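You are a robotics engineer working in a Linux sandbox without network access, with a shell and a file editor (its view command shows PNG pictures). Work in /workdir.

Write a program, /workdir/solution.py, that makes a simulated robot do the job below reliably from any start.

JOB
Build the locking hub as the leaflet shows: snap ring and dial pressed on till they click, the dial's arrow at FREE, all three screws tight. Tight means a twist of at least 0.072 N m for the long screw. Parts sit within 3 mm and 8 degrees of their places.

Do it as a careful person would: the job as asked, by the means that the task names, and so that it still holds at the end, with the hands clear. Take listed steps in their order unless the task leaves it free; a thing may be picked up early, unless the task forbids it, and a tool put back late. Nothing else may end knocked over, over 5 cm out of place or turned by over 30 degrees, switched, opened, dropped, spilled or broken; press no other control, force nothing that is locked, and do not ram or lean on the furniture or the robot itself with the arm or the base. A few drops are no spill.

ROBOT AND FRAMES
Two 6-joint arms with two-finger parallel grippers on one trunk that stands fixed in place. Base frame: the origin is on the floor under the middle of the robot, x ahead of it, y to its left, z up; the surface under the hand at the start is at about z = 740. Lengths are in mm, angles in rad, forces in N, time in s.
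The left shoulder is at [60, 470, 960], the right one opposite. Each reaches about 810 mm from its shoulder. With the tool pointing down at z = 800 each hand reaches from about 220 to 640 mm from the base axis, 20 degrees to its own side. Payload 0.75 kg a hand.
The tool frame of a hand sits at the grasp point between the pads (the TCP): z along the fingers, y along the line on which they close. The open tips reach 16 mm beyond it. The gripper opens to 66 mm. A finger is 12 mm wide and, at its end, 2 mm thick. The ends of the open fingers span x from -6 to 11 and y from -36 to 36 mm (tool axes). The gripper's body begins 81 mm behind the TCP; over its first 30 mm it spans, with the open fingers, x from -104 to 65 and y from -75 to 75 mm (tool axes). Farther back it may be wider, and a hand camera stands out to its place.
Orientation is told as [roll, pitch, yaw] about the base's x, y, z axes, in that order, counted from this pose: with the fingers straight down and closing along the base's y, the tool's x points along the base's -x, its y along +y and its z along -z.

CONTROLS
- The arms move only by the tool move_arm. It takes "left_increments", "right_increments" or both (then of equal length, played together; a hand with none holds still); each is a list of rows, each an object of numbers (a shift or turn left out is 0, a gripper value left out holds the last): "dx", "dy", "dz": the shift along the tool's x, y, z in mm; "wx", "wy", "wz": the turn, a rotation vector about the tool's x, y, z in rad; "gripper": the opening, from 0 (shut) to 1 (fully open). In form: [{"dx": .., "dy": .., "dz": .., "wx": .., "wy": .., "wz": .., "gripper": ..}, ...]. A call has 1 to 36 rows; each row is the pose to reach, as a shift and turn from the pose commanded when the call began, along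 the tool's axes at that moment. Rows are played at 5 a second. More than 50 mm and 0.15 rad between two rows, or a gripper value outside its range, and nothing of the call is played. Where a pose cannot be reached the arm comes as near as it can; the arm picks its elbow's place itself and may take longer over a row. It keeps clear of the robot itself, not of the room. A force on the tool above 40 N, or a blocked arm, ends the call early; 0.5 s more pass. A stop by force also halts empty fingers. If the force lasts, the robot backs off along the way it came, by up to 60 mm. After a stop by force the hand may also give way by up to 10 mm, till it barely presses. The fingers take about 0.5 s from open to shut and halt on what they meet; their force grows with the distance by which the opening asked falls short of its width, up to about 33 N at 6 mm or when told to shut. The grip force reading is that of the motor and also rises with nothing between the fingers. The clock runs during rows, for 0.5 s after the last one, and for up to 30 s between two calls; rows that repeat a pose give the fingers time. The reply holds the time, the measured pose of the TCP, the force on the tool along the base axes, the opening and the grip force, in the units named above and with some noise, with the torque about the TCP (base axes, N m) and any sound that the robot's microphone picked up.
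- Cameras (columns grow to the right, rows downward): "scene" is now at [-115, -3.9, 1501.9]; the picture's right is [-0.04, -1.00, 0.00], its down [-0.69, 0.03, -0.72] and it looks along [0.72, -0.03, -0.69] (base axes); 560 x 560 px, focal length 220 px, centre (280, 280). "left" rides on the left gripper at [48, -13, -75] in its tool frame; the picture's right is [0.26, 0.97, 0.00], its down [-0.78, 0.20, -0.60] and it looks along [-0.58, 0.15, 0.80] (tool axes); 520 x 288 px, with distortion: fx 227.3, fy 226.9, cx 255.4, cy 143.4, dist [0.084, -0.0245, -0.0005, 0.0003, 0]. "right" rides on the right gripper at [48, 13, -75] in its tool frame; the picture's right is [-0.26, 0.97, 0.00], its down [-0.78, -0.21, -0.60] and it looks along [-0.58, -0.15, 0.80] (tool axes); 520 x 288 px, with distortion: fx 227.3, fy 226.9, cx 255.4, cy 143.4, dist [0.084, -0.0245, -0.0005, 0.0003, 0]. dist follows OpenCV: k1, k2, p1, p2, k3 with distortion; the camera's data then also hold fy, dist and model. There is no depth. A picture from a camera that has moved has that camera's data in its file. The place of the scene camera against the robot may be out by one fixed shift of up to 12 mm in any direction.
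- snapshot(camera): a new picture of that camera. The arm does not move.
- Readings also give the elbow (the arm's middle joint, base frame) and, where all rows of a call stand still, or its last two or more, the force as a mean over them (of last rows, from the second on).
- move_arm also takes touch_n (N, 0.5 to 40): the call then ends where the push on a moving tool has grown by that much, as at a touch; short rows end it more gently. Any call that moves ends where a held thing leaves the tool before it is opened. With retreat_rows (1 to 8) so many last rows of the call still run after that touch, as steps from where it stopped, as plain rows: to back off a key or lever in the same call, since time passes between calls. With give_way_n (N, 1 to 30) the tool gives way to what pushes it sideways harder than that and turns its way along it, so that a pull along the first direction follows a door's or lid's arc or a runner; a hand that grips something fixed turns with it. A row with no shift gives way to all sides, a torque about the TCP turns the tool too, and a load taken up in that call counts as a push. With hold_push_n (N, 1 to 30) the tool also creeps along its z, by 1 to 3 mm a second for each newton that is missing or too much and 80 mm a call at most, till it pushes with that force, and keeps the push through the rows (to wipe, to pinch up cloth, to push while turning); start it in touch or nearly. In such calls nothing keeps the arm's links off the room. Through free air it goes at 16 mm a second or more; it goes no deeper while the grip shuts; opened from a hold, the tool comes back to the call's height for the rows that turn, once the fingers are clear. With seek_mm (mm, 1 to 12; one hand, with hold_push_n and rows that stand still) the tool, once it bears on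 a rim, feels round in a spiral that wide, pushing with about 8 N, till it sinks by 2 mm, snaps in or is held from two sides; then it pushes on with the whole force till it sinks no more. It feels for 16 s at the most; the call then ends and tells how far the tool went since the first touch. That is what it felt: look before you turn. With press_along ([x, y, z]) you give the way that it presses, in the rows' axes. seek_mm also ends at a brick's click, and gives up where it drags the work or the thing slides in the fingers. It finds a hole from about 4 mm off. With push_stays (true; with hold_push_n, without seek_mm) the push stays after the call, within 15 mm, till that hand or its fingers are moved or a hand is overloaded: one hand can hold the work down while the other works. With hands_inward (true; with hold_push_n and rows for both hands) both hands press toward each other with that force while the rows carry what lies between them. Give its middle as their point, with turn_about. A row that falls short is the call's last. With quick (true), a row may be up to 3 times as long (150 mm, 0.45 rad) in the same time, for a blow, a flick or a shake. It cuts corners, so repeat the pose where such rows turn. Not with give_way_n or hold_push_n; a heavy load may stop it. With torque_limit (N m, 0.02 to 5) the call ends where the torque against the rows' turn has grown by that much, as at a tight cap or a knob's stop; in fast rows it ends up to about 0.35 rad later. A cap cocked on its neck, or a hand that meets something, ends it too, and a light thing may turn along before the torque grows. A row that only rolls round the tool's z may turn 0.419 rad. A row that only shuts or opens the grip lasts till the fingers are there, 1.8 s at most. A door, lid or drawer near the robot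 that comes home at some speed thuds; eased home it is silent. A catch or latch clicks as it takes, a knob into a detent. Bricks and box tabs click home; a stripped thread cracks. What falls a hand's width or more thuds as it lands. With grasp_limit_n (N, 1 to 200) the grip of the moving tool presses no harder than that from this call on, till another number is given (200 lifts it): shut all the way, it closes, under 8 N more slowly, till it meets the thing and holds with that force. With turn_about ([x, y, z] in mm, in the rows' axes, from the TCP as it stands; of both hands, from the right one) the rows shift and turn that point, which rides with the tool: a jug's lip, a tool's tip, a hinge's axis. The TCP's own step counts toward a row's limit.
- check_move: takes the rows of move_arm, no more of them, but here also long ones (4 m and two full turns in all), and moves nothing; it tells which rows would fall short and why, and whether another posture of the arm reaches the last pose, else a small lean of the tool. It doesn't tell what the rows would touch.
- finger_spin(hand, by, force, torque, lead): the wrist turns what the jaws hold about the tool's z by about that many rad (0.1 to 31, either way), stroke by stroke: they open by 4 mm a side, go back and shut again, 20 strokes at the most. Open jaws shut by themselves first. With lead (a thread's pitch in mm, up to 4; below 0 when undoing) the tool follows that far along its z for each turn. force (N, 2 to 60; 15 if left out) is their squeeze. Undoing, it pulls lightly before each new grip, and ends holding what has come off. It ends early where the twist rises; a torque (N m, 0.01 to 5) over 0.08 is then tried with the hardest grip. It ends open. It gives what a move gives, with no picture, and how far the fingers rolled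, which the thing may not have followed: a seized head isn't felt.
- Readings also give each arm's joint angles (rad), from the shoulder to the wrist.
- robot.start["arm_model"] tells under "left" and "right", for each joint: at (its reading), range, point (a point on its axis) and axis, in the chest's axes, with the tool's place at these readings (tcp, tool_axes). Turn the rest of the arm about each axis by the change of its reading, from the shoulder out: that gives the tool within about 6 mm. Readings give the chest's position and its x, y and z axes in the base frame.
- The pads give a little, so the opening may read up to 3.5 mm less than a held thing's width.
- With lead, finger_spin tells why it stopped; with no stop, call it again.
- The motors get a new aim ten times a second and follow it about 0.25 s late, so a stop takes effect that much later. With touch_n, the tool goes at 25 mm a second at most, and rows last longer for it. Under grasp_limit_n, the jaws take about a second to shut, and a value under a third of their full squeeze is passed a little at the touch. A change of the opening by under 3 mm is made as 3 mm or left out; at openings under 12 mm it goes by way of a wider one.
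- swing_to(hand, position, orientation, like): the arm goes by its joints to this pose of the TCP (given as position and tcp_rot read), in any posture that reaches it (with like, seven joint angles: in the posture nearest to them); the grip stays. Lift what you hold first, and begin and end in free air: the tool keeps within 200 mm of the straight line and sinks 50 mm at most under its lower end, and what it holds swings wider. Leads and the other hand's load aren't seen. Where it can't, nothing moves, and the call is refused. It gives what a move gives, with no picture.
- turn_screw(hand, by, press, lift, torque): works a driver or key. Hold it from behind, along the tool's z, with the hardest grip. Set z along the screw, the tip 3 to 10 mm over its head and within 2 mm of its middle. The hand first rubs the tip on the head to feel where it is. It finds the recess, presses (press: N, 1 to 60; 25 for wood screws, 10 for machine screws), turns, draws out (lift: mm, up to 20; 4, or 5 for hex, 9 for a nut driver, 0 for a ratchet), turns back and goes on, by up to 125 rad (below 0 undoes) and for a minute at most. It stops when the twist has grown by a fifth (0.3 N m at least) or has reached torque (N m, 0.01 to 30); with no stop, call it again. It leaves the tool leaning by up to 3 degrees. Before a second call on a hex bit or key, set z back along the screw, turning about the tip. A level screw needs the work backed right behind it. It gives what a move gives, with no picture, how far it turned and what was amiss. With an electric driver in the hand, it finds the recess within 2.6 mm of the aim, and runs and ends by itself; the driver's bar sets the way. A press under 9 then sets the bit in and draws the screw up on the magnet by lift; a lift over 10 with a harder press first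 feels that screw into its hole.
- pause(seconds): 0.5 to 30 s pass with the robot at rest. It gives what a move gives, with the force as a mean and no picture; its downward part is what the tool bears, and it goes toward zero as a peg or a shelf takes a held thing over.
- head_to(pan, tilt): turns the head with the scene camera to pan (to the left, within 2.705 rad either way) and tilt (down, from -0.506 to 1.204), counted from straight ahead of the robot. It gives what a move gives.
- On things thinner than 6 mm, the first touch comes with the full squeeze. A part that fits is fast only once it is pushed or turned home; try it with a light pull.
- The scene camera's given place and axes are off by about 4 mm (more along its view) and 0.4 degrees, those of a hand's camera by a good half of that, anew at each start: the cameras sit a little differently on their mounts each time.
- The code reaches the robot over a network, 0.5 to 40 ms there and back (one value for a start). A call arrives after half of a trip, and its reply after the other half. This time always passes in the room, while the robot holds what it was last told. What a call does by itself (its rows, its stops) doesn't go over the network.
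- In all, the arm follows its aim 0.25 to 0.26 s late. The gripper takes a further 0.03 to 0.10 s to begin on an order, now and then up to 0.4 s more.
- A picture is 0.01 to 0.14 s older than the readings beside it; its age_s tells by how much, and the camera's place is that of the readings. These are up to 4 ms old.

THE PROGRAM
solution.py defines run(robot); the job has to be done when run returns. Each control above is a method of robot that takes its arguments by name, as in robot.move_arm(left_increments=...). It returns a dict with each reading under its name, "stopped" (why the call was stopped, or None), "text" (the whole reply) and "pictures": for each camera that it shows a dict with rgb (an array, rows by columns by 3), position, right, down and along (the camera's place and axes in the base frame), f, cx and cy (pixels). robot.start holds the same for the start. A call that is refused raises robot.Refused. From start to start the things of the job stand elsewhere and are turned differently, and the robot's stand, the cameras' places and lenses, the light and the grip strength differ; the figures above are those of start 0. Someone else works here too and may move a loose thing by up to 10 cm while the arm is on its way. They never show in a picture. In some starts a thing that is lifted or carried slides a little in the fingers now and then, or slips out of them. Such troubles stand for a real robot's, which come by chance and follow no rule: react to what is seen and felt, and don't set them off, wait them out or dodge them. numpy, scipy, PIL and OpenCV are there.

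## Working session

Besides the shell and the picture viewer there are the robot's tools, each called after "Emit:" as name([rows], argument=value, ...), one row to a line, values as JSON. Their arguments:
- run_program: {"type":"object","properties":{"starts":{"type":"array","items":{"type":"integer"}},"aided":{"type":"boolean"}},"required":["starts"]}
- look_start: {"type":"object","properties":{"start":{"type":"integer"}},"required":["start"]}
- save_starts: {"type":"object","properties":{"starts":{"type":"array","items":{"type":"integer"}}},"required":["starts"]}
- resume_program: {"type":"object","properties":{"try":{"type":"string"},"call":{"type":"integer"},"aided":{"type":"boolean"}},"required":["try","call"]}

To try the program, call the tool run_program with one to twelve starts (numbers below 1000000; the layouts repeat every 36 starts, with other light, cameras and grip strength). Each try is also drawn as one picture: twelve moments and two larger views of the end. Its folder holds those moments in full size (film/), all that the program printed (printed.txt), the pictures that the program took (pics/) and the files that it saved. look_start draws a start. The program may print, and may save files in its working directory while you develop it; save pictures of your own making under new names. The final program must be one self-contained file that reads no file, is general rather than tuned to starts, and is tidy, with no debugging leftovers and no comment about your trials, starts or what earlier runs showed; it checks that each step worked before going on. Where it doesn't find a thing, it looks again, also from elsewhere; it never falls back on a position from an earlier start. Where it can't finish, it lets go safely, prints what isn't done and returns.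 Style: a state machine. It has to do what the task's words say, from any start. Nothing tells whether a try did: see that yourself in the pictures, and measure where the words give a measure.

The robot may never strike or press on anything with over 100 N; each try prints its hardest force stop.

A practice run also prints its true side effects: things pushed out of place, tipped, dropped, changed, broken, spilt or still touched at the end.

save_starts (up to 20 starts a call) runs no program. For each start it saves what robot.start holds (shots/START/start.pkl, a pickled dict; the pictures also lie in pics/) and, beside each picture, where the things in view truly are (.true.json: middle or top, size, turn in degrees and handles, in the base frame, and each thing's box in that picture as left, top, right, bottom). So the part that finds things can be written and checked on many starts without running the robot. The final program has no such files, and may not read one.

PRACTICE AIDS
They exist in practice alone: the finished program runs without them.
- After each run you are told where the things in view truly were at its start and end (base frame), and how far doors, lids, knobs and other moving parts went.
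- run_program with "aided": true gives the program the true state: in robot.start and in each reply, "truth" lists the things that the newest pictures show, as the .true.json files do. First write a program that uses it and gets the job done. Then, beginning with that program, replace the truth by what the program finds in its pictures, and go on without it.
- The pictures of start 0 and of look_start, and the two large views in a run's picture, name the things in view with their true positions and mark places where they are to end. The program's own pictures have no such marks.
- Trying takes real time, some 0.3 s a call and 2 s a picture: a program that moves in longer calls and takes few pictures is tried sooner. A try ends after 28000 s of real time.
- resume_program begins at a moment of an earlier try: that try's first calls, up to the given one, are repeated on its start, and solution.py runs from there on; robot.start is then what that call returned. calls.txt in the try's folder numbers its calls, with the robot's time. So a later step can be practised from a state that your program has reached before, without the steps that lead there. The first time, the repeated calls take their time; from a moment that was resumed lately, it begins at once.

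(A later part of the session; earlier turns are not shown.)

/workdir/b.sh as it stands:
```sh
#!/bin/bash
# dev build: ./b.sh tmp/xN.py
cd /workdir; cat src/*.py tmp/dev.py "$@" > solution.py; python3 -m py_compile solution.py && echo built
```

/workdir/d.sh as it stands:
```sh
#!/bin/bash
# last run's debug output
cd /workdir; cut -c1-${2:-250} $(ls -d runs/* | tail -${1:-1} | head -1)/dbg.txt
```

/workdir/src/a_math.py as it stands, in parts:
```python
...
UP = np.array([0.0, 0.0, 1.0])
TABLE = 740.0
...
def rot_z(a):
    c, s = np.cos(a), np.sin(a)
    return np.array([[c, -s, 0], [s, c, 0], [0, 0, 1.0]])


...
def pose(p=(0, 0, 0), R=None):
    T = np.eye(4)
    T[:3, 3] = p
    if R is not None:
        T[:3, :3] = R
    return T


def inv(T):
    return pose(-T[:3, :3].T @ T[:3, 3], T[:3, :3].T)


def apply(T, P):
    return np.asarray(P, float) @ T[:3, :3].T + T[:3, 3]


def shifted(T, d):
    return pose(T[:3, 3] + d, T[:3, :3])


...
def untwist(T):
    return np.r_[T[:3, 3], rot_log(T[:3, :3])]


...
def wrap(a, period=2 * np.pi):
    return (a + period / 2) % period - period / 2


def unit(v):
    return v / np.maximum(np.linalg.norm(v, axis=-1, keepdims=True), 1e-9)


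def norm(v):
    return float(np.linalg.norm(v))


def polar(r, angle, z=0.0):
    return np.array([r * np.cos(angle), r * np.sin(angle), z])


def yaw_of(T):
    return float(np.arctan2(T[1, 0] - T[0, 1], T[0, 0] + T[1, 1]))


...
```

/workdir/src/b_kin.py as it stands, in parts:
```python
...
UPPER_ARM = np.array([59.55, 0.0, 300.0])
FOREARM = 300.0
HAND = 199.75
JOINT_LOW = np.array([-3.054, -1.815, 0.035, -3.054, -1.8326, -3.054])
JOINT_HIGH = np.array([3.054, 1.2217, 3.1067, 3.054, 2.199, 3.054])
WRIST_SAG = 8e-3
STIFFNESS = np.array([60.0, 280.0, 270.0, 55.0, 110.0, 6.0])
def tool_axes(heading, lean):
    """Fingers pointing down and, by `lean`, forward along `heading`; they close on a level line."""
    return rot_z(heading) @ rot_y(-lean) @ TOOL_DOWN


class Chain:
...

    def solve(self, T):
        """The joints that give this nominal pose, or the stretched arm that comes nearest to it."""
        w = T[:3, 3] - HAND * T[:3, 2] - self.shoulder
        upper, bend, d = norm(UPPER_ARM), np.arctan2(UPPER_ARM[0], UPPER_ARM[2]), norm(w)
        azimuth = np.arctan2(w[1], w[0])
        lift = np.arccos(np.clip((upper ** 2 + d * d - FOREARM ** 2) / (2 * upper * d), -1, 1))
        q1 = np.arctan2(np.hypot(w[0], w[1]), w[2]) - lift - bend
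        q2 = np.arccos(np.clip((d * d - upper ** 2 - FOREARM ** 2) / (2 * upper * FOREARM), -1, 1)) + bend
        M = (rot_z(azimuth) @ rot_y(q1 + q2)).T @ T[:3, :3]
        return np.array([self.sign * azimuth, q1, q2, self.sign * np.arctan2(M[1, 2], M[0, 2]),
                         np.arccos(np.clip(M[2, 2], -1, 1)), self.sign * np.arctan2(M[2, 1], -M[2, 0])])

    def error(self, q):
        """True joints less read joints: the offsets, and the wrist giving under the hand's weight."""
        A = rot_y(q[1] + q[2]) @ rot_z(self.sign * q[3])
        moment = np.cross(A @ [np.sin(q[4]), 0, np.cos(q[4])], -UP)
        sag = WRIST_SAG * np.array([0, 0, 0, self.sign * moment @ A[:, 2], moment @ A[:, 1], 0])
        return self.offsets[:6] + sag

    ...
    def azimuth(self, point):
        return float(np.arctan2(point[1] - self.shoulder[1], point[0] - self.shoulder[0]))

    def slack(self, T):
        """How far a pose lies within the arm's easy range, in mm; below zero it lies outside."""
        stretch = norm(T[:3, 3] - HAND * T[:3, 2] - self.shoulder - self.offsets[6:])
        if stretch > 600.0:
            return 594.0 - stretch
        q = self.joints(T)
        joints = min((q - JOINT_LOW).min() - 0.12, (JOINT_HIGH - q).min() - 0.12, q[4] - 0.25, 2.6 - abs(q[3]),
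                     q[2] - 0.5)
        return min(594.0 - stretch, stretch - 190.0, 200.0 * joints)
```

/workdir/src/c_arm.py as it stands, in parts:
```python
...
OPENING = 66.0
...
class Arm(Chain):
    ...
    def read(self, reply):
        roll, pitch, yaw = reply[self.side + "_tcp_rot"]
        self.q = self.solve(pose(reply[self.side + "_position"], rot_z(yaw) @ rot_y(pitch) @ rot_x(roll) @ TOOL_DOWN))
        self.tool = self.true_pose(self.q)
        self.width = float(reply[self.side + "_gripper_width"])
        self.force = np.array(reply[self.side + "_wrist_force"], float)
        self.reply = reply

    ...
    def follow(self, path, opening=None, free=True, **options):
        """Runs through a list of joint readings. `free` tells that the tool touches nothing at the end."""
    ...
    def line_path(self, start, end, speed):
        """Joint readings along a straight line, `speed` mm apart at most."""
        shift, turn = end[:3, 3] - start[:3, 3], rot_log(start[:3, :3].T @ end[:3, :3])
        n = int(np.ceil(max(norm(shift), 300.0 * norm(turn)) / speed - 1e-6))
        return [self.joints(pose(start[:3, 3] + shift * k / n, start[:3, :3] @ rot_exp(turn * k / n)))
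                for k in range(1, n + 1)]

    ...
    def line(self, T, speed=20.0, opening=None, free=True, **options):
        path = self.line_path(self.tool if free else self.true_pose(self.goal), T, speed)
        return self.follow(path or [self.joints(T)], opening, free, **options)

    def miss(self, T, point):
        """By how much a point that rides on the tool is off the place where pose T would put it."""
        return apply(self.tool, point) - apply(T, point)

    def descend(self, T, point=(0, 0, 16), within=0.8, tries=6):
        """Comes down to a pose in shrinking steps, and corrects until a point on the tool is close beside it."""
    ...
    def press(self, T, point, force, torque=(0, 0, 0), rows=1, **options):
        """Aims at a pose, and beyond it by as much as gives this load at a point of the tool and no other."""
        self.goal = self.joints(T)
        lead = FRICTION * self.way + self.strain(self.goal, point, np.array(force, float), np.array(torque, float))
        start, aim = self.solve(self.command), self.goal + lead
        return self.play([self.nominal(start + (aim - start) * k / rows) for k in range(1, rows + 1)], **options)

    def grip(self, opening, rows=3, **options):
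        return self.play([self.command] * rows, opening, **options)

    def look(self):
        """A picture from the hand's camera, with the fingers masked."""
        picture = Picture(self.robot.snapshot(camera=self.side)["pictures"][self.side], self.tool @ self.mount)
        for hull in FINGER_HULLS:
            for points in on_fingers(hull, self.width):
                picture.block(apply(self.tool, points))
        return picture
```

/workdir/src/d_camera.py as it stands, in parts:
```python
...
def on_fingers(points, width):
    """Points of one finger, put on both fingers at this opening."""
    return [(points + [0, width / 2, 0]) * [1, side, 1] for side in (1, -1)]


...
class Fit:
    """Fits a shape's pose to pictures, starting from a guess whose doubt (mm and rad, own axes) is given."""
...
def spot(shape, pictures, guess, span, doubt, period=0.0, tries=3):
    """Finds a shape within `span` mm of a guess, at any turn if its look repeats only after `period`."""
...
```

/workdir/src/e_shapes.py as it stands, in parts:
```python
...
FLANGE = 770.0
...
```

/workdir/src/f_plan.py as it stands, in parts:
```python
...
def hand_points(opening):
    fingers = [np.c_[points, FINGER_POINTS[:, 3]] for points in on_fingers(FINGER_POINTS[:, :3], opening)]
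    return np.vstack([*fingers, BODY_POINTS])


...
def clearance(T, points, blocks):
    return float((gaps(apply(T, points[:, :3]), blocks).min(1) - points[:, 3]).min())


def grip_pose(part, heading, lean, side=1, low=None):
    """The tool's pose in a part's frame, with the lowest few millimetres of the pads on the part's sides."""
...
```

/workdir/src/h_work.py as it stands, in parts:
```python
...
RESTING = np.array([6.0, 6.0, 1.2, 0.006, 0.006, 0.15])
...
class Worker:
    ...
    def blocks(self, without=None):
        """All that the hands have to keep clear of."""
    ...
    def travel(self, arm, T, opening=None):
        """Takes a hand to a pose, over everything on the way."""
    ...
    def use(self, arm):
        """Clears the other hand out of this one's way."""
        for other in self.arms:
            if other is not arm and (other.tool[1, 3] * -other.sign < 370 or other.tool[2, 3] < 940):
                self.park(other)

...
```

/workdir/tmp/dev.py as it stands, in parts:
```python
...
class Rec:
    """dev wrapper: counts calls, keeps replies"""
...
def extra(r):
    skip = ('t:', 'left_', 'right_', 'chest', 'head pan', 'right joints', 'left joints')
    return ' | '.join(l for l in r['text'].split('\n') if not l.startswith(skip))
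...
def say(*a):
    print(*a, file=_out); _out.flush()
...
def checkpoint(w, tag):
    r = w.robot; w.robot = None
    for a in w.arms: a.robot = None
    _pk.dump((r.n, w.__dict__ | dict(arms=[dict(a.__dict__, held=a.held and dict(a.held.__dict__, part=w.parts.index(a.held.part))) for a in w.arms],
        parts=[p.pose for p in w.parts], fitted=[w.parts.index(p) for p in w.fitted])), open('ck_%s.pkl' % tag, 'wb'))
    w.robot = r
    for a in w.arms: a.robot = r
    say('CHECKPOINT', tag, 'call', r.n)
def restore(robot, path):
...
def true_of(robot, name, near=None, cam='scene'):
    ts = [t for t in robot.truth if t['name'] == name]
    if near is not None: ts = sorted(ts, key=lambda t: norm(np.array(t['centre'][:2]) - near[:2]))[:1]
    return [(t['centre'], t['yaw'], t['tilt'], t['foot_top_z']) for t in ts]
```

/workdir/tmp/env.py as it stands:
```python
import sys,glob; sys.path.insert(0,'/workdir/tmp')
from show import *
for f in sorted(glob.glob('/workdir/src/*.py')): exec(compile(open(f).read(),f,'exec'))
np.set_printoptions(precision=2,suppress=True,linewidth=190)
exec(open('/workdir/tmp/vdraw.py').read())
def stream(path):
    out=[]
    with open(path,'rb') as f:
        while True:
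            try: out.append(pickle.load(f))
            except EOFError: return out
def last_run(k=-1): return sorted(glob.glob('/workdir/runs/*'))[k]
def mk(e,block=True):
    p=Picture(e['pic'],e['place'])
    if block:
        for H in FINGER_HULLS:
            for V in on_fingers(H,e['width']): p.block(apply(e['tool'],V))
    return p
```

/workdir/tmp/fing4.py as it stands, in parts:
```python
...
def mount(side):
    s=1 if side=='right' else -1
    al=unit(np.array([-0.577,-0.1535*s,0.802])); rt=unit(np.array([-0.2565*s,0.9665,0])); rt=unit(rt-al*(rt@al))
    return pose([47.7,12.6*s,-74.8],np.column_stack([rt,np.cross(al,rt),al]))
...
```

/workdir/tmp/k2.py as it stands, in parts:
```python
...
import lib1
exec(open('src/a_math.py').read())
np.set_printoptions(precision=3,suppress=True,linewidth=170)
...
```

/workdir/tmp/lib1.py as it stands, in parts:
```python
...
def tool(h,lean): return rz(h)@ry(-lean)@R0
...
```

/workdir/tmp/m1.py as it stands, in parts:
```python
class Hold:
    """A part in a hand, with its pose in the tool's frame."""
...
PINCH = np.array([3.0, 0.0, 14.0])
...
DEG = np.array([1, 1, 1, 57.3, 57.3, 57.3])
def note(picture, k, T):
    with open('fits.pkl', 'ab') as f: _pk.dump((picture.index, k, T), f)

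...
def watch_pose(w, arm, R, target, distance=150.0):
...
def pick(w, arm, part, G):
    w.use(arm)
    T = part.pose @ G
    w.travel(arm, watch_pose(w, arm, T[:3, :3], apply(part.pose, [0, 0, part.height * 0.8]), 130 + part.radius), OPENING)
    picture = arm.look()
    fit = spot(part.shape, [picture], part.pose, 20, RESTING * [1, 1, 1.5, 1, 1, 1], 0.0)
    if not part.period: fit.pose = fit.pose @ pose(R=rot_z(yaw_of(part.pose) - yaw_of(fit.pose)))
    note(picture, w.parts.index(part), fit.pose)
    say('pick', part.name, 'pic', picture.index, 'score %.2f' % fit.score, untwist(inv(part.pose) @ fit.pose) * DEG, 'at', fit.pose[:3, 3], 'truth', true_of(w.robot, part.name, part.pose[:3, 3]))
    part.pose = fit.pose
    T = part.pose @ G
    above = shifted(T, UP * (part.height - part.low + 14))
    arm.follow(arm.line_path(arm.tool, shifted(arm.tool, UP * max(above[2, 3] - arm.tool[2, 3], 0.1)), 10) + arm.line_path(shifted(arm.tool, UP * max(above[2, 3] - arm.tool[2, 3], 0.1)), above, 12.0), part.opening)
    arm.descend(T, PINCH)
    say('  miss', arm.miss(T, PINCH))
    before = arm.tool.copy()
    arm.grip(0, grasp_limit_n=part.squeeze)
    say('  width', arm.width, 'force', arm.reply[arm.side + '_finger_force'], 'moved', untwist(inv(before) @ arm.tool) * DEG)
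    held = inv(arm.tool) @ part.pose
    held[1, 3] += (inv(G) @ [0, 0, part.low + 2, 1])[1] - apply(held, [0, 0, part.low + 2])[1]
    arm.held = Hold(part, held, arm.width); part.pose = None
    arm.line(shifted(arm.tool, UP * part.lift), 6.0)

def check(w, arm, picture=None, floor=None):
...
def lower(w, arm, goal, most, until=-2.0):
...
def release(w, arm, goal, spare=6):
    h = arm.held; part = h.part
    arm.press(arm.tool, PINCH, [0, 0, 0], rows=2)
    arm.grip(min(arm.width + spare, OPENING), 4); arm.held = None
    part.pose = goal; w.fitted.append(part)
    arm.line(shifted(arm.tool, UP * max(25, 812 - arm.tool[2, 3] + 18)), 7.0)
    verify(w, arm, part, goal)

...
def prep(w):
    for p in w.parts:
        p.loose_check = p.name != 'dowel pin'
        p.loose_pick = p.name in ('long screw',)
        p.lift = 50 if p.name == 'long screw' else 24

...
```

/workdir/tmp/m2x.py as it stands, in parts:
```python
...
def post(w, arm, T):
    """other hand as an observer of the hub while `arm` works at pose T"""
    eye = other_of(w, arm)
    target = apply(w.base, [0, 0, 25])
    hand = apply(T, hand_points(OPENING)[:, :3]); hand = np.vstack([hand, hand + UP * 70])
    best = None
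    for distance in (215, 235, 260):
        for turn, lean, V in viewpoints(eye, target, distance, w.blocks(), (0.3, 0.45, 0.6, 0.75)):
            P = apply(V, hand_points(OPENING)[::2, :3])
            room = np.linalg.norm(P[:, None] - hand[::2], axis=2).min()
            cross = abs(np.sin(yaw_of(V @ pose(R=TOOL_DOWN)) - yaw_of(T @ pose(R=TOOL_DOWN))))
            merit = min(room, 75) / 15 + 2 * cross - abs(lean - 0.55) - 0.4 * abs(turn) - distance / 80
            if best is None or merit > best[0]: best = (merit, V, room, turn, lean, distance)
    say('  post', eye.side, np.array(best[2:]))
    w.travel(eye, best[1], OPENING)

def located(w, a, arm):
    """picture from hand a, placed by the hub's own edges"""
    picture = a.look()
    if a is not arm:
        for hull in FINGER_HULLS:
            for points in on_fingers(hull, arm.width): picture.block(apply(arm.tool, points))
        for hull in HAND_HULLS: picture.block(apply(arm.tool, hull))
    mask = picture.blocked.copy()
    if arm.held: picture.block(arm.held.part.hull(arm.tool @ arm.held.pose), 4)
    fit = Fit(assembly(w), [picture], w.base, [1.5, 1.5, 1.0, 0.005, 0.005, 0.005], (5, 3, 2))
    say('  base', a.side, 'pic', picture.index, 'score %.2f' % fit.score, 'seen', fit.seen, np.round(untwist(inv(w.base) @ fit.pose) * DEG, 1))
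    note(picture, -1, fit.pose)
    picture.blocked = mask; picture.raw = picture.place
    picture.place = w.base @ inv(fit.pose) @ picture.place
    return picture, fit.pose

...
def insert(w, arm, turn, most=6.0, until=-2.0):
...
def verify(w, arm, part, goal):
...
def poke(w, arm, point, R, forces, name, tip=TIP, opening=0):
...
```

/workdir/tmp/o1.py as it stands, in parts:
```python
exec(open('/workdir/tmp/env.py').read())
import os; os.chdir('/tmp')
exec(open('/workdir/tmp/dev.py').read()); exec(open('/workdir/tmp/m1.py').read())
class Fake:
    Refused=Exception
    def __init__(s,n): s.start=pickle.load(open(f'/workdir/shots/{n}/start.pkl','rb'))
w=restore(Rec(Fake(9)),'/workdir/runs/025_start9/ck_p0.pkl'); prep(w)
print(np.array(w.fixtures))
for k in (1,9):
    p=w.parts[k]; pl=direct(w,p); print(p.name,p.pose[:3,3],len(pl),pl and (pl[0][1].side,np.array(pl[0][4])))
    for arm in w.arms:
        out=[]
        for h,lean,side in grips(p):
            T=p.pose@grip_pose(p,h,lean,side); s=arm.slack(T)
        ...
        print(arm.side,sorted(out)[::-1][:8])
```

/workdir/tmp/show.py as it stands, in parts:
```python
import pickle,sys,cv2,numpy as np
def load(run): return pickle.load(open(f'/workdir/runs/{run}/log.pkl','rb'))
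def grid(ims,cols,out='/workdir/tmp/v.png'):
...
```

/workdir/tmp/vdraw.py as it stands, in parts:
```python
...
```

```bash
cd /workdir && cat > tmp/o2.py <<'E'
exec(open('/workdir/tmp/o1.py').read().split('print(np.array')[0])
p=w.parts[1]; arm=w.arms[0]; p.pose[:3,:3]=np.eye(3)
print(arm.offsets)
for h in range(-110,71,10):
    row=[]
    for lean in (0.46,.54,.62,.7,.78,.86,.94,1.02):
        T=p.pose@grip_pose(p,np.radians(h),lean); row.append('%4d/%3d'%(arm.slack(T),clearance(T,hand_points(p.opening),w.blocks(p))))
    print('%4d'%h,' '.join(row))
E
python3 tmp/o2.py
```

```text
[-0.02  0.   -0.03  0.05 -0.   -0.01 -1.56  0.35 -3.02]
-110  -82/ 15  -83/ 15  -86/ 14  -88/ 14  -91/ 14  -94/ 14  -97/ 14 -101/  9
-100  -66/ 15  -65/ 15  -65/ 14  -65/ 14  -65/ 11  -66/  6  -68/  2  -70/  2
 -90  -51/  9  -47/  4  -44/  1  -42/  2  -40/  6  -39/  1  -39/ -5  -39/-12
 -80  -36/ 12  -29/  5  -24/ -1  -19/ -6  -15/ -4  -12/ -1  -10/ -5   -9/-12
 -70  -22/ 13  -13/  9   -6/  2  -23/ -3  -18/ -7  -16/ -9  -16/ -9  -18/-12
 -60  -10/  1  -18/  3   -7/ -2    0/ -9    3/-14    4/-20    4/-21    2/-21
 -50  -18/ -2   -2/ -3    6/ -2   13/ -9   16/-16   18/-20   18/-19   16/-19
 -40   -7/ -3    6/ -7   15/ -4   21/ -9   25/-14   16/-14   16/-15   25/-15
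 -30   -2/ -1   11/  0   20/ -2   24/ -9   -1/-16  -19/-18  -16/-18    2/-17
 -20   -1/ -8   12/ -5   21/ -2   19/ -9   -9/-16  -36/-21  -30/-21  -75/-20
 -10   -3/  0    9/  0   18/ -2   24/ -9   10/-12   -3/-11   -2/-13   12/-14
   0  -11/ -6    3/ -2   12/ -2   18/ -8   22/ -7   23/ -4   23/ -9   22/-15
  10  -25/  3   -8/  3    1/ -1    7/ -2   11/ -5   12/ -7   12/ -9   10/-15
  20  -15/  9  -30/  3  -16/  0   -9/  0   -5/ -2   -3/ -4   -3/ -9   -5/-15
  30  -28/ 10  -20/  5  -14/  1   -8/ -2  -33/ -5  -30/ -7  -30/ -9  -32/-10
  40  -42/  9  -37/  5  -33/  0  -29/ -3  -26/ -3  -24/ -2  -23/ -1  -22/  0
  50  -58/  9  -55/  7  -53/  5  -52/  5  -51/  7  -51/  8  -52/  5  -53/  4
  60  -73/ 14  -73/ 14  -74/ 14  -75/ 14  -77/ 14  -79/ 13  -81/ 12  -84/  7
  70  -89/ 15  -92/ 15  -95/ 14  -98/ 14 -102/ 14 -106/ 14 -110/  9 -114/  3
```

```bash
cd /workdir && python3 - <<'E'
import re
s=open('src/b_kin.py').read()
a=s.index('    def solve(self, T):'); b=s.index('    def error(self, q):')
s=s[:a]+'''    def solve(self, T):
        """The joints that give nominal poses, or the stretched arm that comes nearest to them."""
        x, y, z = np.moveaxis(T[..., :3, 3] - HAND * T[..., :3, 2] - self.shoulder, -1, 0)
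        upper, bend, d = norm(UPPER_ARM), np.arctan2(UPPER_ARM[0], UPPER_ARM[2]), np.sqrt(x * x + y * y + z * z)
        lift = np.arccos(np.clip((upper ** 2 + d * d - FOREARM ** 2) / (2 * upper * d), -1, 1))
        q0, q1 = np.arctan2(y, x), np.arctan2(np.hypot(x, y), z) - lift - bend
        q2 = np.arccos(np.clip((d * d - upper ** 2 - FOREARM ** 2) / (2 * upper * FOREARM), -1, 1)) + bend
        c, s, cc, ss = np.cos(q0), np.sin(q0), np.cos(q1 + q2), np.sin(q1 + q2)
        forearm = np.array([[c * cc, s * cc, -ss], [-s, c, 0 * c], [c * ss, s * ss, cc]])
        M = np.einsum("ik...,...kj->ij...", forearm, T[..., :3, :3])
        return np.stack([self.sign * q0, q1, q2, self.sign * np.arctan2(M[1, 2], M[0, 2]),
                         np.arccos(np.clip(M[2, 2], -1, 1)), self.sign * np.arctan2(M[2, 1], -M[2, 0])], -1)

'''+s[b:]
a=s.index('    def slack(self, T):')
s=s[:a]+'''    def stretch(self, T):
        return np.linalg.norm(T[..., :3, 3] - HAND * T[..., :3, 2] - self.shoulder - self.offsets[6:], axis=-1)

    def slack(self, T):
        """How far poses lie within the arm's easy range, in mm; below zero they lie outside."""
        q, stretch = self.solve(shifted(T, -self.offsets[6:])) - self.offsets[:6], self.stretch(T)
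        joints = np.minimum(q - EASY_LOW, EASY_HIGH - q).min(-1)
        return np.minimum(np.minimum(FULL_STRETCH - stretch, stretch - 190.0), 200.0 * joints)
'''
s=s.replace('''JOINT_LOW = np.array([-3.054, -1.815, 0.035, -3.054, -1.8326, -3.054])
JOINT_HIGH = np.array([3.054, 1.2217, 3.1067, 3.054, 2.199, 3.054])
''','''FULL_STRETCH = 598.0
EASY_LOW = np.array([-2.9, -1.7, 0.2, -2.6, 0.25, -2.93])
EASY_HIGH = np.array([2.9, 1.15, 2.98, 2.6, 2.08, 2.93])
''')
open('src/b_kin.py','w').write(s)
s=open('src/a_math.py').read()
s=s.replace('''    return pose(T[:3, 3] + d, T[:3, :3])
''','''    T = T.copy()
    T[..., :3, 3] += d
    return T
''')
open('src/a_math.py','w').write(s)
E
cat > src/f_plan.py <<'E'


# ---------------------------------------------------------------- room and grips

HEADINGS = np.radians(np.arange(0, 360, 10))
LEANS = np.array([0.0, 0.1, 0.2, 0.28, 0.35, 0.42, 0.48, 0.54, 0.6, 0.66, 0.72, 0.78, 0.86, 0.94])
HOVER = 45.0

# Points on the hand, each with the room that it needs.
FINGER_POINTS = np.array([[x, y, 17.6 - s, 0.5 + 0.06 * s] for s in (0, 4, 9, 15, 23, 33, 45, 60, 80)
                          for x in np.linspace(-1.5 - 0.36 * s, 8.3 + 0.2 * s, 3)
                          for y in (0.09 * s, min(2 + 0.4 * s, 24.0))])
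BODY_POINTS = np.array([[x, y, -81, 5] for x in (-30, 0, 30) for y in np.arange(-75, 76, 15)]
                       + [[x, y, z, 4] for x, z in ((57, -68), (70, -85)) for y in (-27, -13, 0, 13, 27)]
                       + [[x, y, -81, 5] for x in (-104, -80, -55) for y in (-30, 0, 30)], float)
PAD = np.array([[x, 0, 18.2 - 0.122 * (8.3 - x) - s] for s in np.arange(0, 9, 0.5)
                for x in np.linspace(-1.5 - 0.36 * s, 8.3 + 0.2 * s, 21)])


def hand_points(opening):
    fingers = [np.c_[points, FINGER_POINTS[:, 3]] for points in on_fingers(FINGER_POINTS[:, :3], opening)]
    return np.vstack([*fingers, BODY_POINTS])


def block(T, top, radius=0.0, half=(0, 0)):
    """Something that stands on the table: a box with rounded corners, or a cylinder."""
    return np.array([T[0, 3], T[1, 3], yaw_of(T), half[0], half[1], radius, top])


def gaps(P, blocks):
    """The distances from points to blocks; below zero inside."""
    x, y, yaw, half_x, half_y, radius, top = np.array(blocks).T
    dx, dy = P[..., :1] - x, P[..., 1:2] - y
    u = abs(dx * np.cos(yaw) + dy * np.sin(yaw)) - half_x
    v = abs(dy * np.cos(yaw) - dx * np.sin(yaw)) - half_y
    side = np.hypot(np.maximum(u, 0), np.maximum(v, 0)) + np.minimum(np.maximum(u, v), 0) - radius
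    over = P[..., 2:3] - top
    return np.hypot(np.maximum(side, 0), np.maximum(over, 0)) + np.minimum(np.maximum(side, over), 0)


def clearance(T, points, blocks):
    """The room that is left round the hand at poses T."""
    blocks = np.array(blocks)
    near = gaps(T[..., :3, 3].reshape(-1, 3), blocks).min(0)
    P = np.einsum("...ij,pj->...pi", T[..., :3, :3], points[:, :3]) + T[..., None, :3, 3]
    return (gaps(P, blocks[near <= max(160.0, near.min())]).min(-1) - points[:, 3]).min(-1)


def grip_pose(part, heading, lean, side=1):
    """The tool's pose in a part's frame, with the lowest few millimetres of the pads on the part's sides."""
    pad = PAD @ tool_axes(0, lean).T
    lowest = pad[:, 2].min()
    middle = pad[pad[:, 2] < lowest + 4.0, 0].mean()
    return pose(rot_z(heading) @ [-middle, side * part.aside, part.low - lowest], tool_axes(heading, lean))


def raised(arm, T, level):
    """A pose over T at this height at least, drawn toward the shoulder as far as the reach needs."""
    T = shifted(T, UP * max(level - T[2, 3], 0))
    inward = polar(-2.0, arm.azimuth(T[:3, 3] - HAND * T[:3, 2]))
    while arm.stretch(T) > FULL_STRETCH + 2.0:
        T = shifted(T, inward)
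    return T


def ease(arm, T, points, blocks):
    """How comfortable working poses are, from 0 up to 2, or -1 where they will not do."""
    slack = np.minimum(arm.slack(T), arm.slack(shifted(T, UP * HOVER)) + 3.0)
    room = np.full(slack.shape, -1.0)
    if (slack >= 0).any():
        room[slack >= 0] = clearance(T[slack >= 0], points, blocks)
    return np.where(room < 0, -1.0, np.sqrt(np.clip(slack / 28.0, 0, 1)) + np.sqrt(np.clip(room / 10.0, 0, 1)))


def viewpoints(arm, target, distance, blocks, leans=(0.0, 0.2, 0.4, 0.6, 0.8)):
    """Poses from which the hand's camera sees a point just beyond the open fingers, with their headings."""
    sight = unit(np.array([-17.0, 0.0, 50.0]) - arm.mount[:3, 3])
    points, views = hand_points(OPENING), []
    for lean in leans:
        for turn in np.arange(-1.2, 1.21, 0.2):
            R = tool_axes(arm.azimuth(target) + turn, lean)
            T = pose(target - R @ (arm.mount[:3, 3] + distance * sight), R)
            if arm.slack(T) > 6 and clearance(T, points, blocks) > 12:
                views.append((turn, lean, T))
    return views
E
cat > tmp/m3.py <<'E'

def all_grips(part):
    sides = (1, -1) if part.aside else (1,)
    G = np.array([[grip_pose(part, h, lean, side) for side in sides for lean in LEANS] for h in HEADINGS])
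    worth = np.where(abs(wrap(HEADINGS, np.pi)) >= part.avoid, 0.0, -9.0)[:, None] - 0.5 * np.tile(LEANS, len(sides)) ** 2
    return G, worth

def spots(w, part, blocks):
    """free places on the table: the roomiest near each of a few handy points"""
    grid = np.array([[x, y, TABLE + 1] for x in range(270, 521, 15) for y in range(-450, 451, 15)], float)
    room = gaps(grid, blocks[1:]).min(1) - part.radius
    out = []
    for wish in ((320, 0), (360, 0), (340, 80), (340, -80), (380, 220), (380, -220), (330, 380), (330, -380)):
        merit = np.where(room > 14, np.minimum(room, 45) - 0.3 * np.hypot(*(grid[:, :2] - wish).T), -1e9)
        out.append(int(merit.argmax()))
    return [pose([*grid[k, :2], TABLE]) for k in sorted(set(out))]

def route(w, part):
    G, worth = all_grips(part); blocks = w.blocks(part); n = len(HEADINGS)
    def table(T, opening, blocks): return np.array([ease(arm, T @ G, hand_points(opening), blocks) for arm in w.arms])
    def turns(E): return np.array([np.roll(E, -k, 1) for k in range(n)])
    def value(A, B): 
        low = np.minimum(A, B); return np.where(low < 0, -9, low + 0.15 * np.maximum(A, B) + worth)
    here = table(part.pose, part.opening, blocks[:1] if part.loose_pick else blocks)
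    step = max(1, round(part.period / HEADINGS[1]))
    homes = turns(table(w.base @ part.home, part.span + 4, blocks[:2] if part.loose_check else blocks))[::step]
    def move(v, goal):
        k, a, h, j = np.unravel_index(v.argmax(), v.shape)
        return w.arms[a], G[h, j], goal(k), (np.degrees(HEADINGS[h]), LEANS[j % len(LEANS)], j // len(LEANS), v.max())
    v = value(here, homes)
    options = [(v.max(), 1, move(v, lambda k: k * step * HEADINGS[1]))]
    if v.max() < 1.5:
        home = homes.max(0); places = spots(w, part, blocks)
        tables = [turns(table(T, part.opening, blocks)) for T in places]
        last = [value(S, home).max((1, 2, 3)) for S in tables]
        for T, S, end in zip(places, tables, last):
            first = value(here, S)
            after = np.array([max(np.minimum(value(A, S2).max((1, 2, 3)), e2).max() for S2, e2 in ((S, end), max(zip(tables, last), key=lambda t: t[1].max()))) for A in S])
            for moves, onward in ((2, end), (3, after)):
                total = np.minimum(first, onward[:, None, None, None]) + 0.1 * (first + onward[:, None, None, None] - 4)
                options.append((total.max() - 0.35 * (moves - 1), moves, move(total, lambda k: T @ pose(R=rot_z(HEADINGS[k])))))
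    return max(options, key=lambda o: o[0])

def pick(w, arm, part, G):
    w.use(arm)
    T = part.pose @ G; top = apply(part.pose, [0, 0, part.height * 0.8])
    views = [watch_pose(w, arm, T[:3, :3], top + s * 50 * T[:3, 1], 135 + part.radius) for s in (1, -1)]
    w.travel(arm, raised(arm, max(views, key=lambda V: min(arm.slack(V), 10) - V[2, 3]), 0), OPENING)
    first = arm.look()
    fit = spot(part.shape, [first], part.pose, 20, RESTING * [1, 1, 1.5, 1, 1, 1], 0.0)
    note(first, w.parts.index(part), fit.pose)
    if not part.period: fit.pose = fit.pose @ pose(R=rot_z(yaw_of(part.pose) - yaw_of(fit.pose)))
    say('pick', part.name, 'pic', first.index, 'score %.2f' % fit.score, untwist(inv(part.pose) @ fit.pose) * DEG, 'at', fit.pose[:3, 3], 'truth', true_of(w.robot, part.name, part.pose[:3, 3]))
    part.pose = fit.pose
    above = shifted(part.pose @ G, UP * (part.height - part.low + 14))
    up = raised(arm, arm.tool, above[2, 3] + 1)
    arm.follow(arm.line_path(arm.tool, up, 10) + arm.line_path(up, above, 12.0), OPENING)
    second = arm.look()
    fit = Fit(part.shape, [first, second], part.pose, [3, 3, 3, 0.01, 0.01, 0.1], (6, 4, 2))
    if not part.period: fit.pose = fit.pose @ pose(R=rot_z(yaw_of(part.pose) - yaw_of(fit.pose)))
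    note(second, w.parts.index(part), fit.pose)
    say('   second', 'pic', second.index, 'score %.2f' % fit.score, untwist(inv(part.pose) @ fit.pose) * DEG, 'at', fit.pose[:3, 3])
    part.pose = fit.pose
    T = part.pose @ G
    arm.grip(part.opening, 1)
    arm.descend(T, PINCH)
    say('  miss', arm.miss(T, PINCH))
    before = arm.tool.copy()
    arm.grip(0, grasp_limit_n=part.squeeze)
    say('  width', arm.width, 'force', arm.reply[arm.side + '_finger_force'], 'moved', untwist(inv(before) @ arm.tool) * DEG)
    held = inv(arm.tool) @ part.pose
    held[1, 3] += (inv(G) @ [0, 0, part.low + 2, 1])[1] - apply(held, [0, 0, part.low + 2])[1]
    arm.held = Hold(part, held, arm.width); part.pose = None
    arm.line(shifted(arm.tool, UP * part.lift), 6.0)
    check(w, arm)

def put_down(w, arm, T):
    h = arm.held; part = h.part
    w.travel(arm, shifted(T, UP * 20) @ inv(h.pose)); check(w, arm)
    arm.descend(shifted(T, UP * 5) @ inv(h.pose), h.pose[:3, 3], 2.0, 2)
    lower(w, arm, T, 3.0, -6.0)
    arm.press(arm.tool, PINCH, [0, 0, 0], rows=2)
    part.pose = pose([*(arm.tool @ h.pose)[:2, 3], TABLE], rot_z(yaw_of(arm.tool @ h.pose)))
    arm.grip(part.opening, 4); arm.held = None
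    arm.line(shifted(arm.tool, UP * (part.height - part.low + 16)), 7.0)

def fetch(w, k):
    part = w.parts[k]
    for _ in range(4):
        worth, moves, (arm, G, goal, info) = route(w, part)
        say('PLAN', part.name, arm.side, 'moves', moves, round(worth, 2), np.array(info), goal if moves == 1 else (goal[:2, 3], round(np.degrees(yaw_of(goal)))))
        pick(w, arm, part, G)
        if moves == 1: return arm, goal
        put_down(w, arm, goal)

def do(w, k, most=6.0, until=-2.0):
    arm, turn = fetch(w, k)
    checkpoint(w, 'h%d' % k)
    goal = insert(w, arm, turn, most, until)
    checkpoint(w, 'i%d' % k)
    release(w, arm, goal)
    checkpoint(w, 'p%d' % k)
    return arm
E
cat > tmp/o1.py <<'E'
exec(open('/workdir/tmp/env.py').read())
import os,time; os.chdir('/tmp')
for f in ('dev','m1','m2x','m3'): exec(open('/workdir/tmp/%s.py'%f).read())
class Fake:
    Refused=Exception
    def __init__(s,n): s.start=pickle.load(open(f'/workdir/shots/{n}/start.pkl','rb'))
w=restore(Rec(Fake(9)),'/workdir/runs/025_start9/ck_p0.pkl'); prep(w)
for p in w.parts[1:]:
    t=time.time(); worth,moves,(arm,G,goal,info)=route(w,p)
    print(p.name,arm.side,moves,round(worth,2),np.array(info),goal if moves == 1 else (goal[:2, 3], round(np.degrees(yaw_of(goal)))),'%.1fs'%(time.time()-t))
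E
python3 tmp/o1.py
```

```text
dowel pin left 1 1.14 [200.     0.6    0.     1.14] 2.0943951023931953 0.4s
bronze thrust washer left 1 2.16 [300.     0.48   0.     2.16] 0.17453292519943295 0.1s
drive gear left 1 2.08 [310.     0.48   0.     2.08] 0.0 0.1s
snap ring left 1 2.18 [290.     0.48   0.     2.18] 0.3490658503988659 0.1s
return spring left 1 2.18 [180.     0.48   0.     2.18] 2.2689280275926285 0.1s
hub body right 1 2.11 [60.    0.6   0.    2.11] 0.0 0.2s
clutch ring right 1 1.83 [210.     0.66   0.     1.83] 3.141592653589793 0.0s
nylon cam right 1 2.08 [300.     0.66   0.     2.08] 1.7453292519943295 0.0s
hub cover right 2 1.76 [230.     0.66   0.     2.11] (array([300.,   0.]), -130) 0.7s
long screw left 1 2.08 [310.     0.66   0.     2.08] 0.0 0.0s
long screw left 1 2.24 [300.     0.35   0.     2.24] 0.0 0.0s
long screw left 1 2.15 [300.     0.54   0.     2.15] 0.0 0.0s
hub dial right 1 2.04 [30.    0.72  0.    2.04] 0.0 0.1s
```

```bash
cd /workdir && python3 - <<'E'
s=open('tmp/m2x.py').read()
s=s.replace('''            merit = min(room, 75) / 15''','''            E = apply(V, eye.mount[:3, 3]); foot = apply(w.base, [*arm.held.part.home[:2, 3], arm.held.part.entry + 3])
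            hid = arm.held.part.radius < 5 and gaps(foot + unit(E - foot) * np.arange(15, 60, 5)[:, None], [block(w.base, FLANGE + 33, 12)]).min() < 6
            merit = -2.0 * hid + min(room, 75) / 15''').replace("(0.3, 0.45, 0.6, 0.75)):","(0.15, 0.3, 0.45, 0.6, 0.75)):")
open('tmp/m2x.py','w').write(s)
E
cat >> tmp/m3.py <<'E'

def shove(w, arm, forces, name, peek=True):
    T = arm.tool.copy(); az = rot_z(arm.azimuth(T[:3, 3]))
    for f in forces:
        r = arm.press(shifted(T, UP * (arm.miss(T, PINCH)[2] - 1.0)), PINCH, -UP * f, rows=2); reply = arm.reply
        if peek: arm.look()
        say('   shove', f, arm.miss(T, PINCH) @ az, 'F', np.round(arm.force @ az), arm.width, true_of(w.robot, name, T[:3, 3]) if peek else '', extra(reply)[:100])
        if r: break

def do_pin(w, k):
    part = w.parts[k]
    arm, turn = fetch(w, k)
    goal = insert(w, arm, turn, 6.0)
    shove(w, arm, (8, 10, 12, 13, 13), part.name, False)
    release(w, arm, goal)
    top = true_of(w.robot, part.name, part.pose[:3, 3])[0][3][1]
    poke(w, arm, np.r_[part.pose[:2, 3], top], arm.tool[:3, :3], (0, 8, 15, 20, 24, 28), part.name)
    verify(w, arm, part, part.pose)
    checkpoint(w, 'p%d' % k)
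E
cat > tmp/x10.py <<'E'
def run(robot):
    robot=Rec(robot); w=restore(robot,'/workdir/runs/025_start9/ck_p0.pkl'); prep(w)
    do_pin(w,1)
    do(w,2,3.0,3.0)
    do(w,3)
    do(w,4,6.0)
E
sed -i 's#cat src/\*.py tmp/dev.py "$@"#cat src/*.py tmp/dev.py tmp/m1.py tmp/m2x.py tmp/m3.py "$@"#' b.sh; ./b.sh tmp/x10.py
```

```text
built
```

Emit:
resume_program(try="025_start9", call=100, aided=true)

```text
start 9: the program ran to its end; ended at 303 s after 182 calls; force stops 0; side effects: none; picture: runs/026_start9/film.png
truly, at the start (base frame, mm): dowel pin middle [529.0, 403.0, 753.0], turned 177.0 degrees; dowel pin middle [682.0, 215.0, 753.0], turned 69.0 degrees; bronze thrust washer middle [436.0, 285.0, 766.0], turned -92.0 degrees; drive gear middle [412.0, 28.0, 750.0], turned -52.0 degrees; return spring middle [472.0, 133.0, 753.0], turned 32.0 degrees; hub body middle [451.0, -184.0, 757.0], turned -75.0 degrees; clutch ring middle [405.0, -306.0, 747.0], turned 58.0 degrees; nylon cam middle [590.0, -383.0, 753.0], turned 74.0 degrees; hub cover middle [661.0, -126.0, 750.0], turned 86.0 degrees; snap ring middle [429.0, 216.0, 767.0], turned -92.0 degrees; long screw middle [597.0, 320.0, 784.0], turned -85.0 degrees; long screw middle [601.0, 280.0, 784.0], turned -85.0 degrees; long screw middle [604.0, 240.0, 784.0], turned -85.0 degrees; hub dial middle [519.0, -293.0, 752.0], turned -135.0 degrees; gear board middle [470.0, 274.0, 753.0], turned -92.0 degrees; long screw holder middle [601.0, 280.0, 766.0], turned -85.0 degrees
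truly, at the end (base frame, mm): dowel pin middle [572.0, 62.0, 772.0], turned -134.0 degrees; dowel pin middle [572.0, 8.0, 772.0], turned 33.0 degrees; bronze thrust washer middle [545.0, 35.0, 772.0], turned -90.0 degrees; drive gear middle [545.0, 35.0, 784.0], turned -90.0 degrees; return spring middle [472.0, 133.0, 753.0], turned 32.0 degrees; hub body middle [451.0, -184.0, 757.0], turned -75.0 degrees; clutch ring middle [405.0, -306.0, 747.0], turned 58.0 degrees; nylon cam middle [590.0, -383.0, 753.0], turned 74.0 degrees; hub cover middle [661.0, -126.0, 750.0], turned 86.0 degrees; snap ring middle [548.0, 34.0, 802.0], turned -70.0 degrees; long screw middle [604.0, 240.0, 784.0], turned -85.0 degrees; hub dial middle [519.0, -293.0, 752.0], turned -135.0 degrees; stubby screwdriver middle [639.0, -283.0, 794.0], turned -83.0 degrees; screwdriver holder middle [637.0, -279.0, 760.0], turned -77.0 degrees; gear board middle [470.0, 274.0, 753.0], turned -92.0 degrees; long screw holder middle [601.0, 280.0, 766.0], turned -85.0 degrees
```

```bash
cd /workdir && ./d.sh 1 200 | grep -v '^  base'
```

```text
PLAN dowel pin left moves 1 1.14 [200.     0.6    0.     1.14] 2.0943951023931953
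pick dowel pin pic 0 score 0.97 [-7.56 -6.26 -0.23  0.02  0.02 -0.  ] at [691.3  218.13 739.77] truth [([682.0, 215.0, 753.0], 69.0, 0, [740.0, 766.0])]
   second pic 1 score 0.80 [ 1.53  1.86  1.44 -0.27  0.02 -0.  ] at [689.21 216.94 741.21]
  miss [-0.6  -0.21 -0.56]
  width 6.5 force 27.9 moved [-0.05  0.14  0.14  0.06 -0.12  0.08]
  hand pic 2 score 0.79 seen 41 w 6.5 moved [-1.2 -0.3 -0.  -0.3  1.5  0. ] at [689.  216.7 761.1] tilt 1.5 yaw 158.9 truth [([681.0, 216.0, 773.0], 69.0, 1, [760.0, 786.0])]
  post right [ 75.71   0.8    0.75 260.  ]
  hand score 0.93 seen 77 w 6.5 moved [-0.2 -0.1 -0.2  0.  -0.3 -0. ] rel [ 26.4 -27.2  15.6] tilt 0.6 yaw 119.7 truth [([571.0, 8.0, 798.0], 32.0, 2, [785.0, 811.0])]
  hover 0 [-0.19  0.59  4.76]
    push 0 lat [-0.91  0.71] z -2.2 rot [ 0.3 -0.   0. ] F [-4. -0.  3.] w 6.5 
    push 0 lat [0.29 0.54] z -4.0 rot [-0.1 -0.3  0.2] F [-0. -0.  4.] w 6.5 
    push 3 lat [0.31 0.61] z -5.2 rot [-0.4 -0.1  0.3] F [-3. -1.  6.] w 6.5 
    push 0 lat [1.3  0.46] z -6.0 rot [-0.3 -0.3  0. ] F [-3. -0.  7.] w 6.5 
    push 3 lat [1.6  0.46] z -7.0 rot [-0.6 -0.4  0.3] F [ 7. -1.  7.] w 6.5 
    push 0 lat [1.74 0.44] z -7.0 rot [-0.6 -0.4  0.2] F [-8. -1.  6.] w 6.5 
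    push 3 lat [1.4  0.49] z -7.4 rot [-0.5 -0.4  0.1] F [-2. -1.  7.] w 6.5 
    push 6 lat [1.02 0.63] z -8.3 rot [-0.6 -0.4  0.1] F [ 9. -1.  9.] w 6.5 
    push 3 lat [1.09 0.46] z -8.5 rot [-0.5 -0.1  0.2] F [ 0. -1.  9.] w 6.5 
    push 6 lat [1.16 0.56] z -9.3 rot [-0.6 -0.1  0.3] F [1. 0. 8.] w 6.5 
    push 3 lat [1.15 0.64] z -9.6 rot [-0.5 -0.1  0.2] F [ 2. -0.  9.] w 6.5 
    push 6 lat [1.44 0.68] z -9.7 rot [-0.7 -0.3  0.3] F [-1. -0.  9.] w 6.5 
  hand score 0.78 seen 21 w 6.5 moved [ 1.4  0.5  0.6  0.5 -1.3  0. ] rel [ 27.7 -27.   -8.5] tilt 0.8 yaw 120.3 truth [([572.0, 8.0, 774.0], 34.0, 5, [761.0, 788.0])]
   shove 8 [-0.01  0.01 -0.11] F [ 3. -1. 13.] 6.5  
   shove 10 [ 0.08 -0.11 -2.05] F [ 1.  0. 13.] 6.5  
   shove 12 [ 0.54 -0.2  -3.38] F [-7. -0. 18.] 6.5  
   shove 13 [ 0.47 -0.12 -3.69] F [ 3. -0. 18.] 6.5  
   shove 13 [ 0.47 -0.12 -3.89] F [ 1. -0. 18.] 6.5  
  after score 0.88 rel [ 27.6 -26.9 -11.3   2.6  -0.1 120.1] truth [([572.0, 8.0, 772.0], 34.0, 5, [759.0, 786.0])]
   poke 0 [0.13 0.12 2.5 ] F [-4. -1.  1.] [([572.0, 8.0, 772.0], 34.0, 5, [759.0, 786.0])] 
   poke 8 [-1.85  1.21 -3.95] F [ 4. -0.  7.] [([572.0, 8.0, 772.0], 34.0, 5, [759.0, 786.0])] 
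   poke 15 [-1.59  1.44 -4.04] F [-6. -0. 20.] [([572.0, 8.0, 772.0], 34.0, 5, [759.0, 786.0])] 
   poke 20 [-1.59  1.53 -4.  ] F [-5. -0. 26.] [([572.0, 8.0, 772.0], 34.0, 5, [759.0, 786.0])] 
   poke 24 [-1.65  1.67 -3.95] F [-17.  -0.  29.] [([572.0, 8.0, 772.0], 34.0, 5, [759.0, 786.0])] 
   poke 28 [-1.7   1.71 -3.92] F [-11.   1.  33.] [([572.0, 8.0, 772.0], 34.0, 5, [759.0, 786.0])] 
  after score 0.84 rel [ 27.6 -27.  -11.3   2.6  -0.1 120.1] truth [([572.0, 8.0, 772.0], 33.0, 5, [759.0, 786.0])]
CHECKPOINT p1 call 169
PLAN bronze thrust washer left moves 1 2.16 [300.     0.48   0.     2.16] 0.17453292519943295
pick bronze thrust washer pic 17 score 0.53 [10.01 -0.75  0.35 -0.01 -0.05 -0.  ] at [445.98 283.9  764.35] truth [([436.0, 285.0, 766.0], -92.0, 0, [764.0, 768.0])]
   second pic 18 score 0.43 [-1.19 -0.41  1.27 -0.22 -0.14  0.  ] at [444.77 283.53 765.61]
  miss [-0.63  0.44 -1.19]
  width 36.5 force 28.0 moved [-0.18  0.61 -0.15 -0.06 -0.    0.11]
  hand pic 19 score 0.63 seen 66 w 36.5 moved [-0.1 -0.9  0.1 -3.2 -2.1  0. ] at [446.3 282.7 794.4] tilt 4.7 yaw -1.9 truth [([438.0, 284.0, 795.0], -89.0, 1, [792.0, 797.0])]
CHECKPOINT h2 call 184
  post right [ 79.62   0.4    0.75 260.  ]
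  hand score 0.59 seen 76 w 36.5 moved [-0.  -0.  -0.1  0.3  0.1 -0. ] rel [-1.3  3.2 38.5] tilt 1.1 yaw 9.7 truth [([546.0, 36.0, 809.0], -77.0, 4, [806.0, 813.0])]
  hover 0 [-0.37  0.11  0.69]
    push 0 lat [1.08 0.33] z 30.6 rot [0.1 0.  0. ] F [ 1. -0.  1.] w 36.5 
    push 0 lat [1.08 0.71] z 30.1 rot [-0.1 -0.   0.1] F [-4. -0.  6.] w 36.5 
    push 3 lat [-1.26  0.77] z 24.4 rot [0.2 0.2 0.1] F [-3.  1.  2.] w 36.5 
    push 0 lat [-0.86 -0.11] z 21.8 rot [0.1 0.2 0.1] F [-8. -1.  6.] w 36.5 
    push 0 lat [-0.55 -0.08] z 21.8 rot [0.1 0.1 0.1] F [-9. -1.  6.] w 36.5 
    push 3 lat [0.21 0.19] z 21.9 rot [-0.1 -0.   0.2] F [-5. -0.  9.] w 36.5 
  hand score 0.54 seen 87 w 36.5 moved [ 0.6 -0.9 -1.5  5.7  3.6  0. ] rel [ 0.8 -1.4 21.6] tilt 6.7 yaw 10.3 truth [([547.0, 33.0, 794.0], -78.0, 12, [786.0, 801.0])]
CHECKPOINT i2 call 199
  after score 0.23 rel [-0.9 -0.6 -2.1  0.3  0.4 10.1] truth [([546.0, 34.0, 790.0], -90.0, 32, [775.0, 805.0])]
CHECKPOINT p2 call 205
PLAN drive gear left moves 1 2.08 [310.     0.48   0.     2.08] 0.0
pick drive gear pic 26 score 0.87 [ 6.59 -6.17  2.03 -0.02  0.02  0.34] at [420.99  27.2  742.03] truth [([412.0, 28.0, 750.0], -52.0, 0, [740.0, 760.0])]
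   second pic 27 score 0.63 [ 0.26 -0.72 -0.79  0.13 -0.05 -0.83] at [421.64  26.79 741.24]
  miss [ 0.13 -0.3  -0.6 ]
  width 36.9 force 27.6 moved [-0.1  -0.05  0.06 -0.   -0.11 -0.01]
  hand pic 28 score 0.59 seen 103 w 36.9 moved [-1.   1.  -1.   1.8  1.7  0.3] at [419.4  28.4 759.3] tilt 3.1 yaw 37.8 truth [([412.0, 30.0, 769.0], -53.0, 1, [759.0, 780.0])]
CHECKPOINT h3 call 217
  post right [ 70.88   0.4    0.75 235.  ]
  hand score 0.66 seen 154 w 36.9 moved [ 0.  -0.1  0.1 -0.2 -0.3  0.5] rel [-0.2  1.2 46.3] tilt 0.2 yaw 0.7 truth [([545.0, 36.0, 826.0], -89.0, 3, [814.0, 837.0])]
  hover 0 [0.23 0.32 4.  ]
    push 0 lat [0.8  0.99] z 32.2 rot [-0.  -0.2  0.1] F [1. 0. 1.] w 36.9 
    push 0 lat [-1.58  1.16] z 25.2 rot [0.4 0.2 0.1] F [-2. -1.  0.] w 36.9 
    push 0 lat [-0.2   0.31] z 22.2 rot [0.2 0.  0.1] F [-5.  0.  5.] w 36.9 
    push 0 lat [0.39 0.15] z 21.9 rot [ 0.  -0.2  0.2] F [-3. -0.  7.] w 36.9 
    push 3 lat [-0.49  0.01] z 17.6 rot [-0.2  0.   0.3] F [5. 1. 2.] w 36.9 
    push 0 lat [-0.33 -0.23] z 13.4 rot [-0.1  0.2  0.2] F [-3. -1.  2.] w 36.9 
    push 0 lat [-0.11  0.18] z 7.4 rot [-0.   0.3  0.4] F [-4.  0.  2.] w 36.9 
    push 0 lat [0.03 0.06] z 5.6 rot [-0.   0.3  0.5] F [-8. -1.  6.] w 36.9 
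    push 3 lat [-0.09  0.48] z 4.1 rot [-0.3  0.3  0.4] F [1. 0. 5.] w 36.9 
    push 0 lat [0.09 0.59] z 3.5 rot [-0.2  0.1  0.3] F [-6.  2.  8.] w 36.9 
    push 3 lat [0.26 0.59] z 3.1 rot [-0.3  0.1  0.3] F [-9.  1.  9.] w 36.9 
    push 6 lat [0.21 0.73] z 2.6 rot [-0.2 -0.   0.2] F [-4.  0. 11.] w 36.9 
  hand score 0.69 seen 128 w 36.9 moved [-1.3  1.1  1.1  2.   1.2  0.6] rel [-1.3  1.1  5.2] tilt 2.2 yaw 0.9 truth [([545.0, 35.0, 784.0], -90.0, 0, [774.0, 794.0])]
CHECKPOINT i3 call 237
  after score 0.62 rel [-0.   0.   4.5 -0.7 -0.6 -1.4] truth [([545.0, 35.0, 784.0], -90.0, 0, [774.0, 794.0])]
CHECKPOINT p3 call 243
PLAN snap ring left moves 1 2.18 [290.     0.48   0.     2.18] 0.3490658503988659
pick snap ring pic 35 score 0.48 [ 9.03 -0.41 -0.48  0.    0.   -0.  ] at [438.01 215.28 763.52] truth [([429.0, 216.0, 767.0], -92.0, 0, [764.0, 770.0])]
   second pic 36 score 0.37 [ 0.04 -1.25 -1.27  0.1   0.01  0.  ] at [438.   214.03 762.25]
  miss [-0.52 -0.1  -1.13]
  width 27.0 force 27.4 moved [-0.15 -0.14  0.07  0.05 -0.06  0.1 ]
  hand pic 37 score 0.39 seen 47 w 27.0 moved [ 0.  -0.2 -0.  -0.9 -0.6 -0. ] at [438.4 212.7 788.8] tilt 1.2 yaw -2.4 truth [([430.0, 214.0, 794.0], -92.0, 1, [791.0, 797.0])]
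CHECKPOINT h4 call 259
  post right [ 76.73   0.6    0.75 235.  ]
  hand score 0.34 seen 52 w 27.0 moved [-0.1 -0.3  0.2 -0.8 -0.6 -0. ] rel [ 0.3  3.5 41.3] tilt 0.8 yaw 20.4 truth [([547.0, 37.0, 816.0], -70.0, 1, [813.0, 820.0])]
  hover 0 [0.35 0.12 4.84]
    push 0 lat [-0.49  0.5 ] z 32.4 rot [0.2 0.1 0.2] F [-1. -0.  1.] w 27.0 
    push 0 lat [0.43 0.59] z 27.4 rot [ 0.2 -0.1  0.2] F [ 1. -1.  2.] w 27.0 
    push 0 lat [1.15 1.1 ] z 26.9 rot [ 0.1 -0.5  0.1] F [-3. -1.  7.] w 27.0 
    push 3 lat [1.39 1.15] z 26.0 rot [-0.1 -0.6  0.1] F [ 7. -0.  9.] w 27.0 
    push 0 lat [1.53 1.14] z 25.9 rot [-0.  -0.5 -0. ] F [-10.   0.   6.] w 27.0 
    push 3 lat [1.44 1.28] z 25.0 rot [-0.2 -0.4  0.1] F [7. 0. 8.] w 27.0 
    push 0 lat [1.58 1.28] z 25.0 rot [-0.2 -0.4  0.1] F [-5. -0.  7.] w 27.0 
    push 3 lat [1.58 1.28] z 24.8 rot [-0.2 -0.4  0.2] F [-1. -1.  8.] w 27.0 
    push 6 lat [1.5  1.28] z 24.7 rot [-0.3 -0.4  0.1] F [ 2. -1. 10.] w 27.0 
  hand score 0.40 seen 54 w 27.0 moved [ 0.3 -0.7 -0.2  9.5  3.7  0. ] rel [ 2.3 -0.8 27. ] tilt 9.5 yaw 20.0 truth [([549.0, 33.0, 803.0], -68.0, 18, [794.0, 812.0])]
CHECKPOINT i4 call 276
  after score 0.44 rel [ 0.7  0.2 27.5  1.1 -0.3 20.1] truth [([548.0, 34.0, 802.0], -70.0, 22, [791.0, 812.0])]
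CHECKPOINT p4 call 282
```

```bash
cd /workdir && python3 tmp/fv.py - 18,19,20,22,23,24,36,38,40 130
```

```text
(no output)
```

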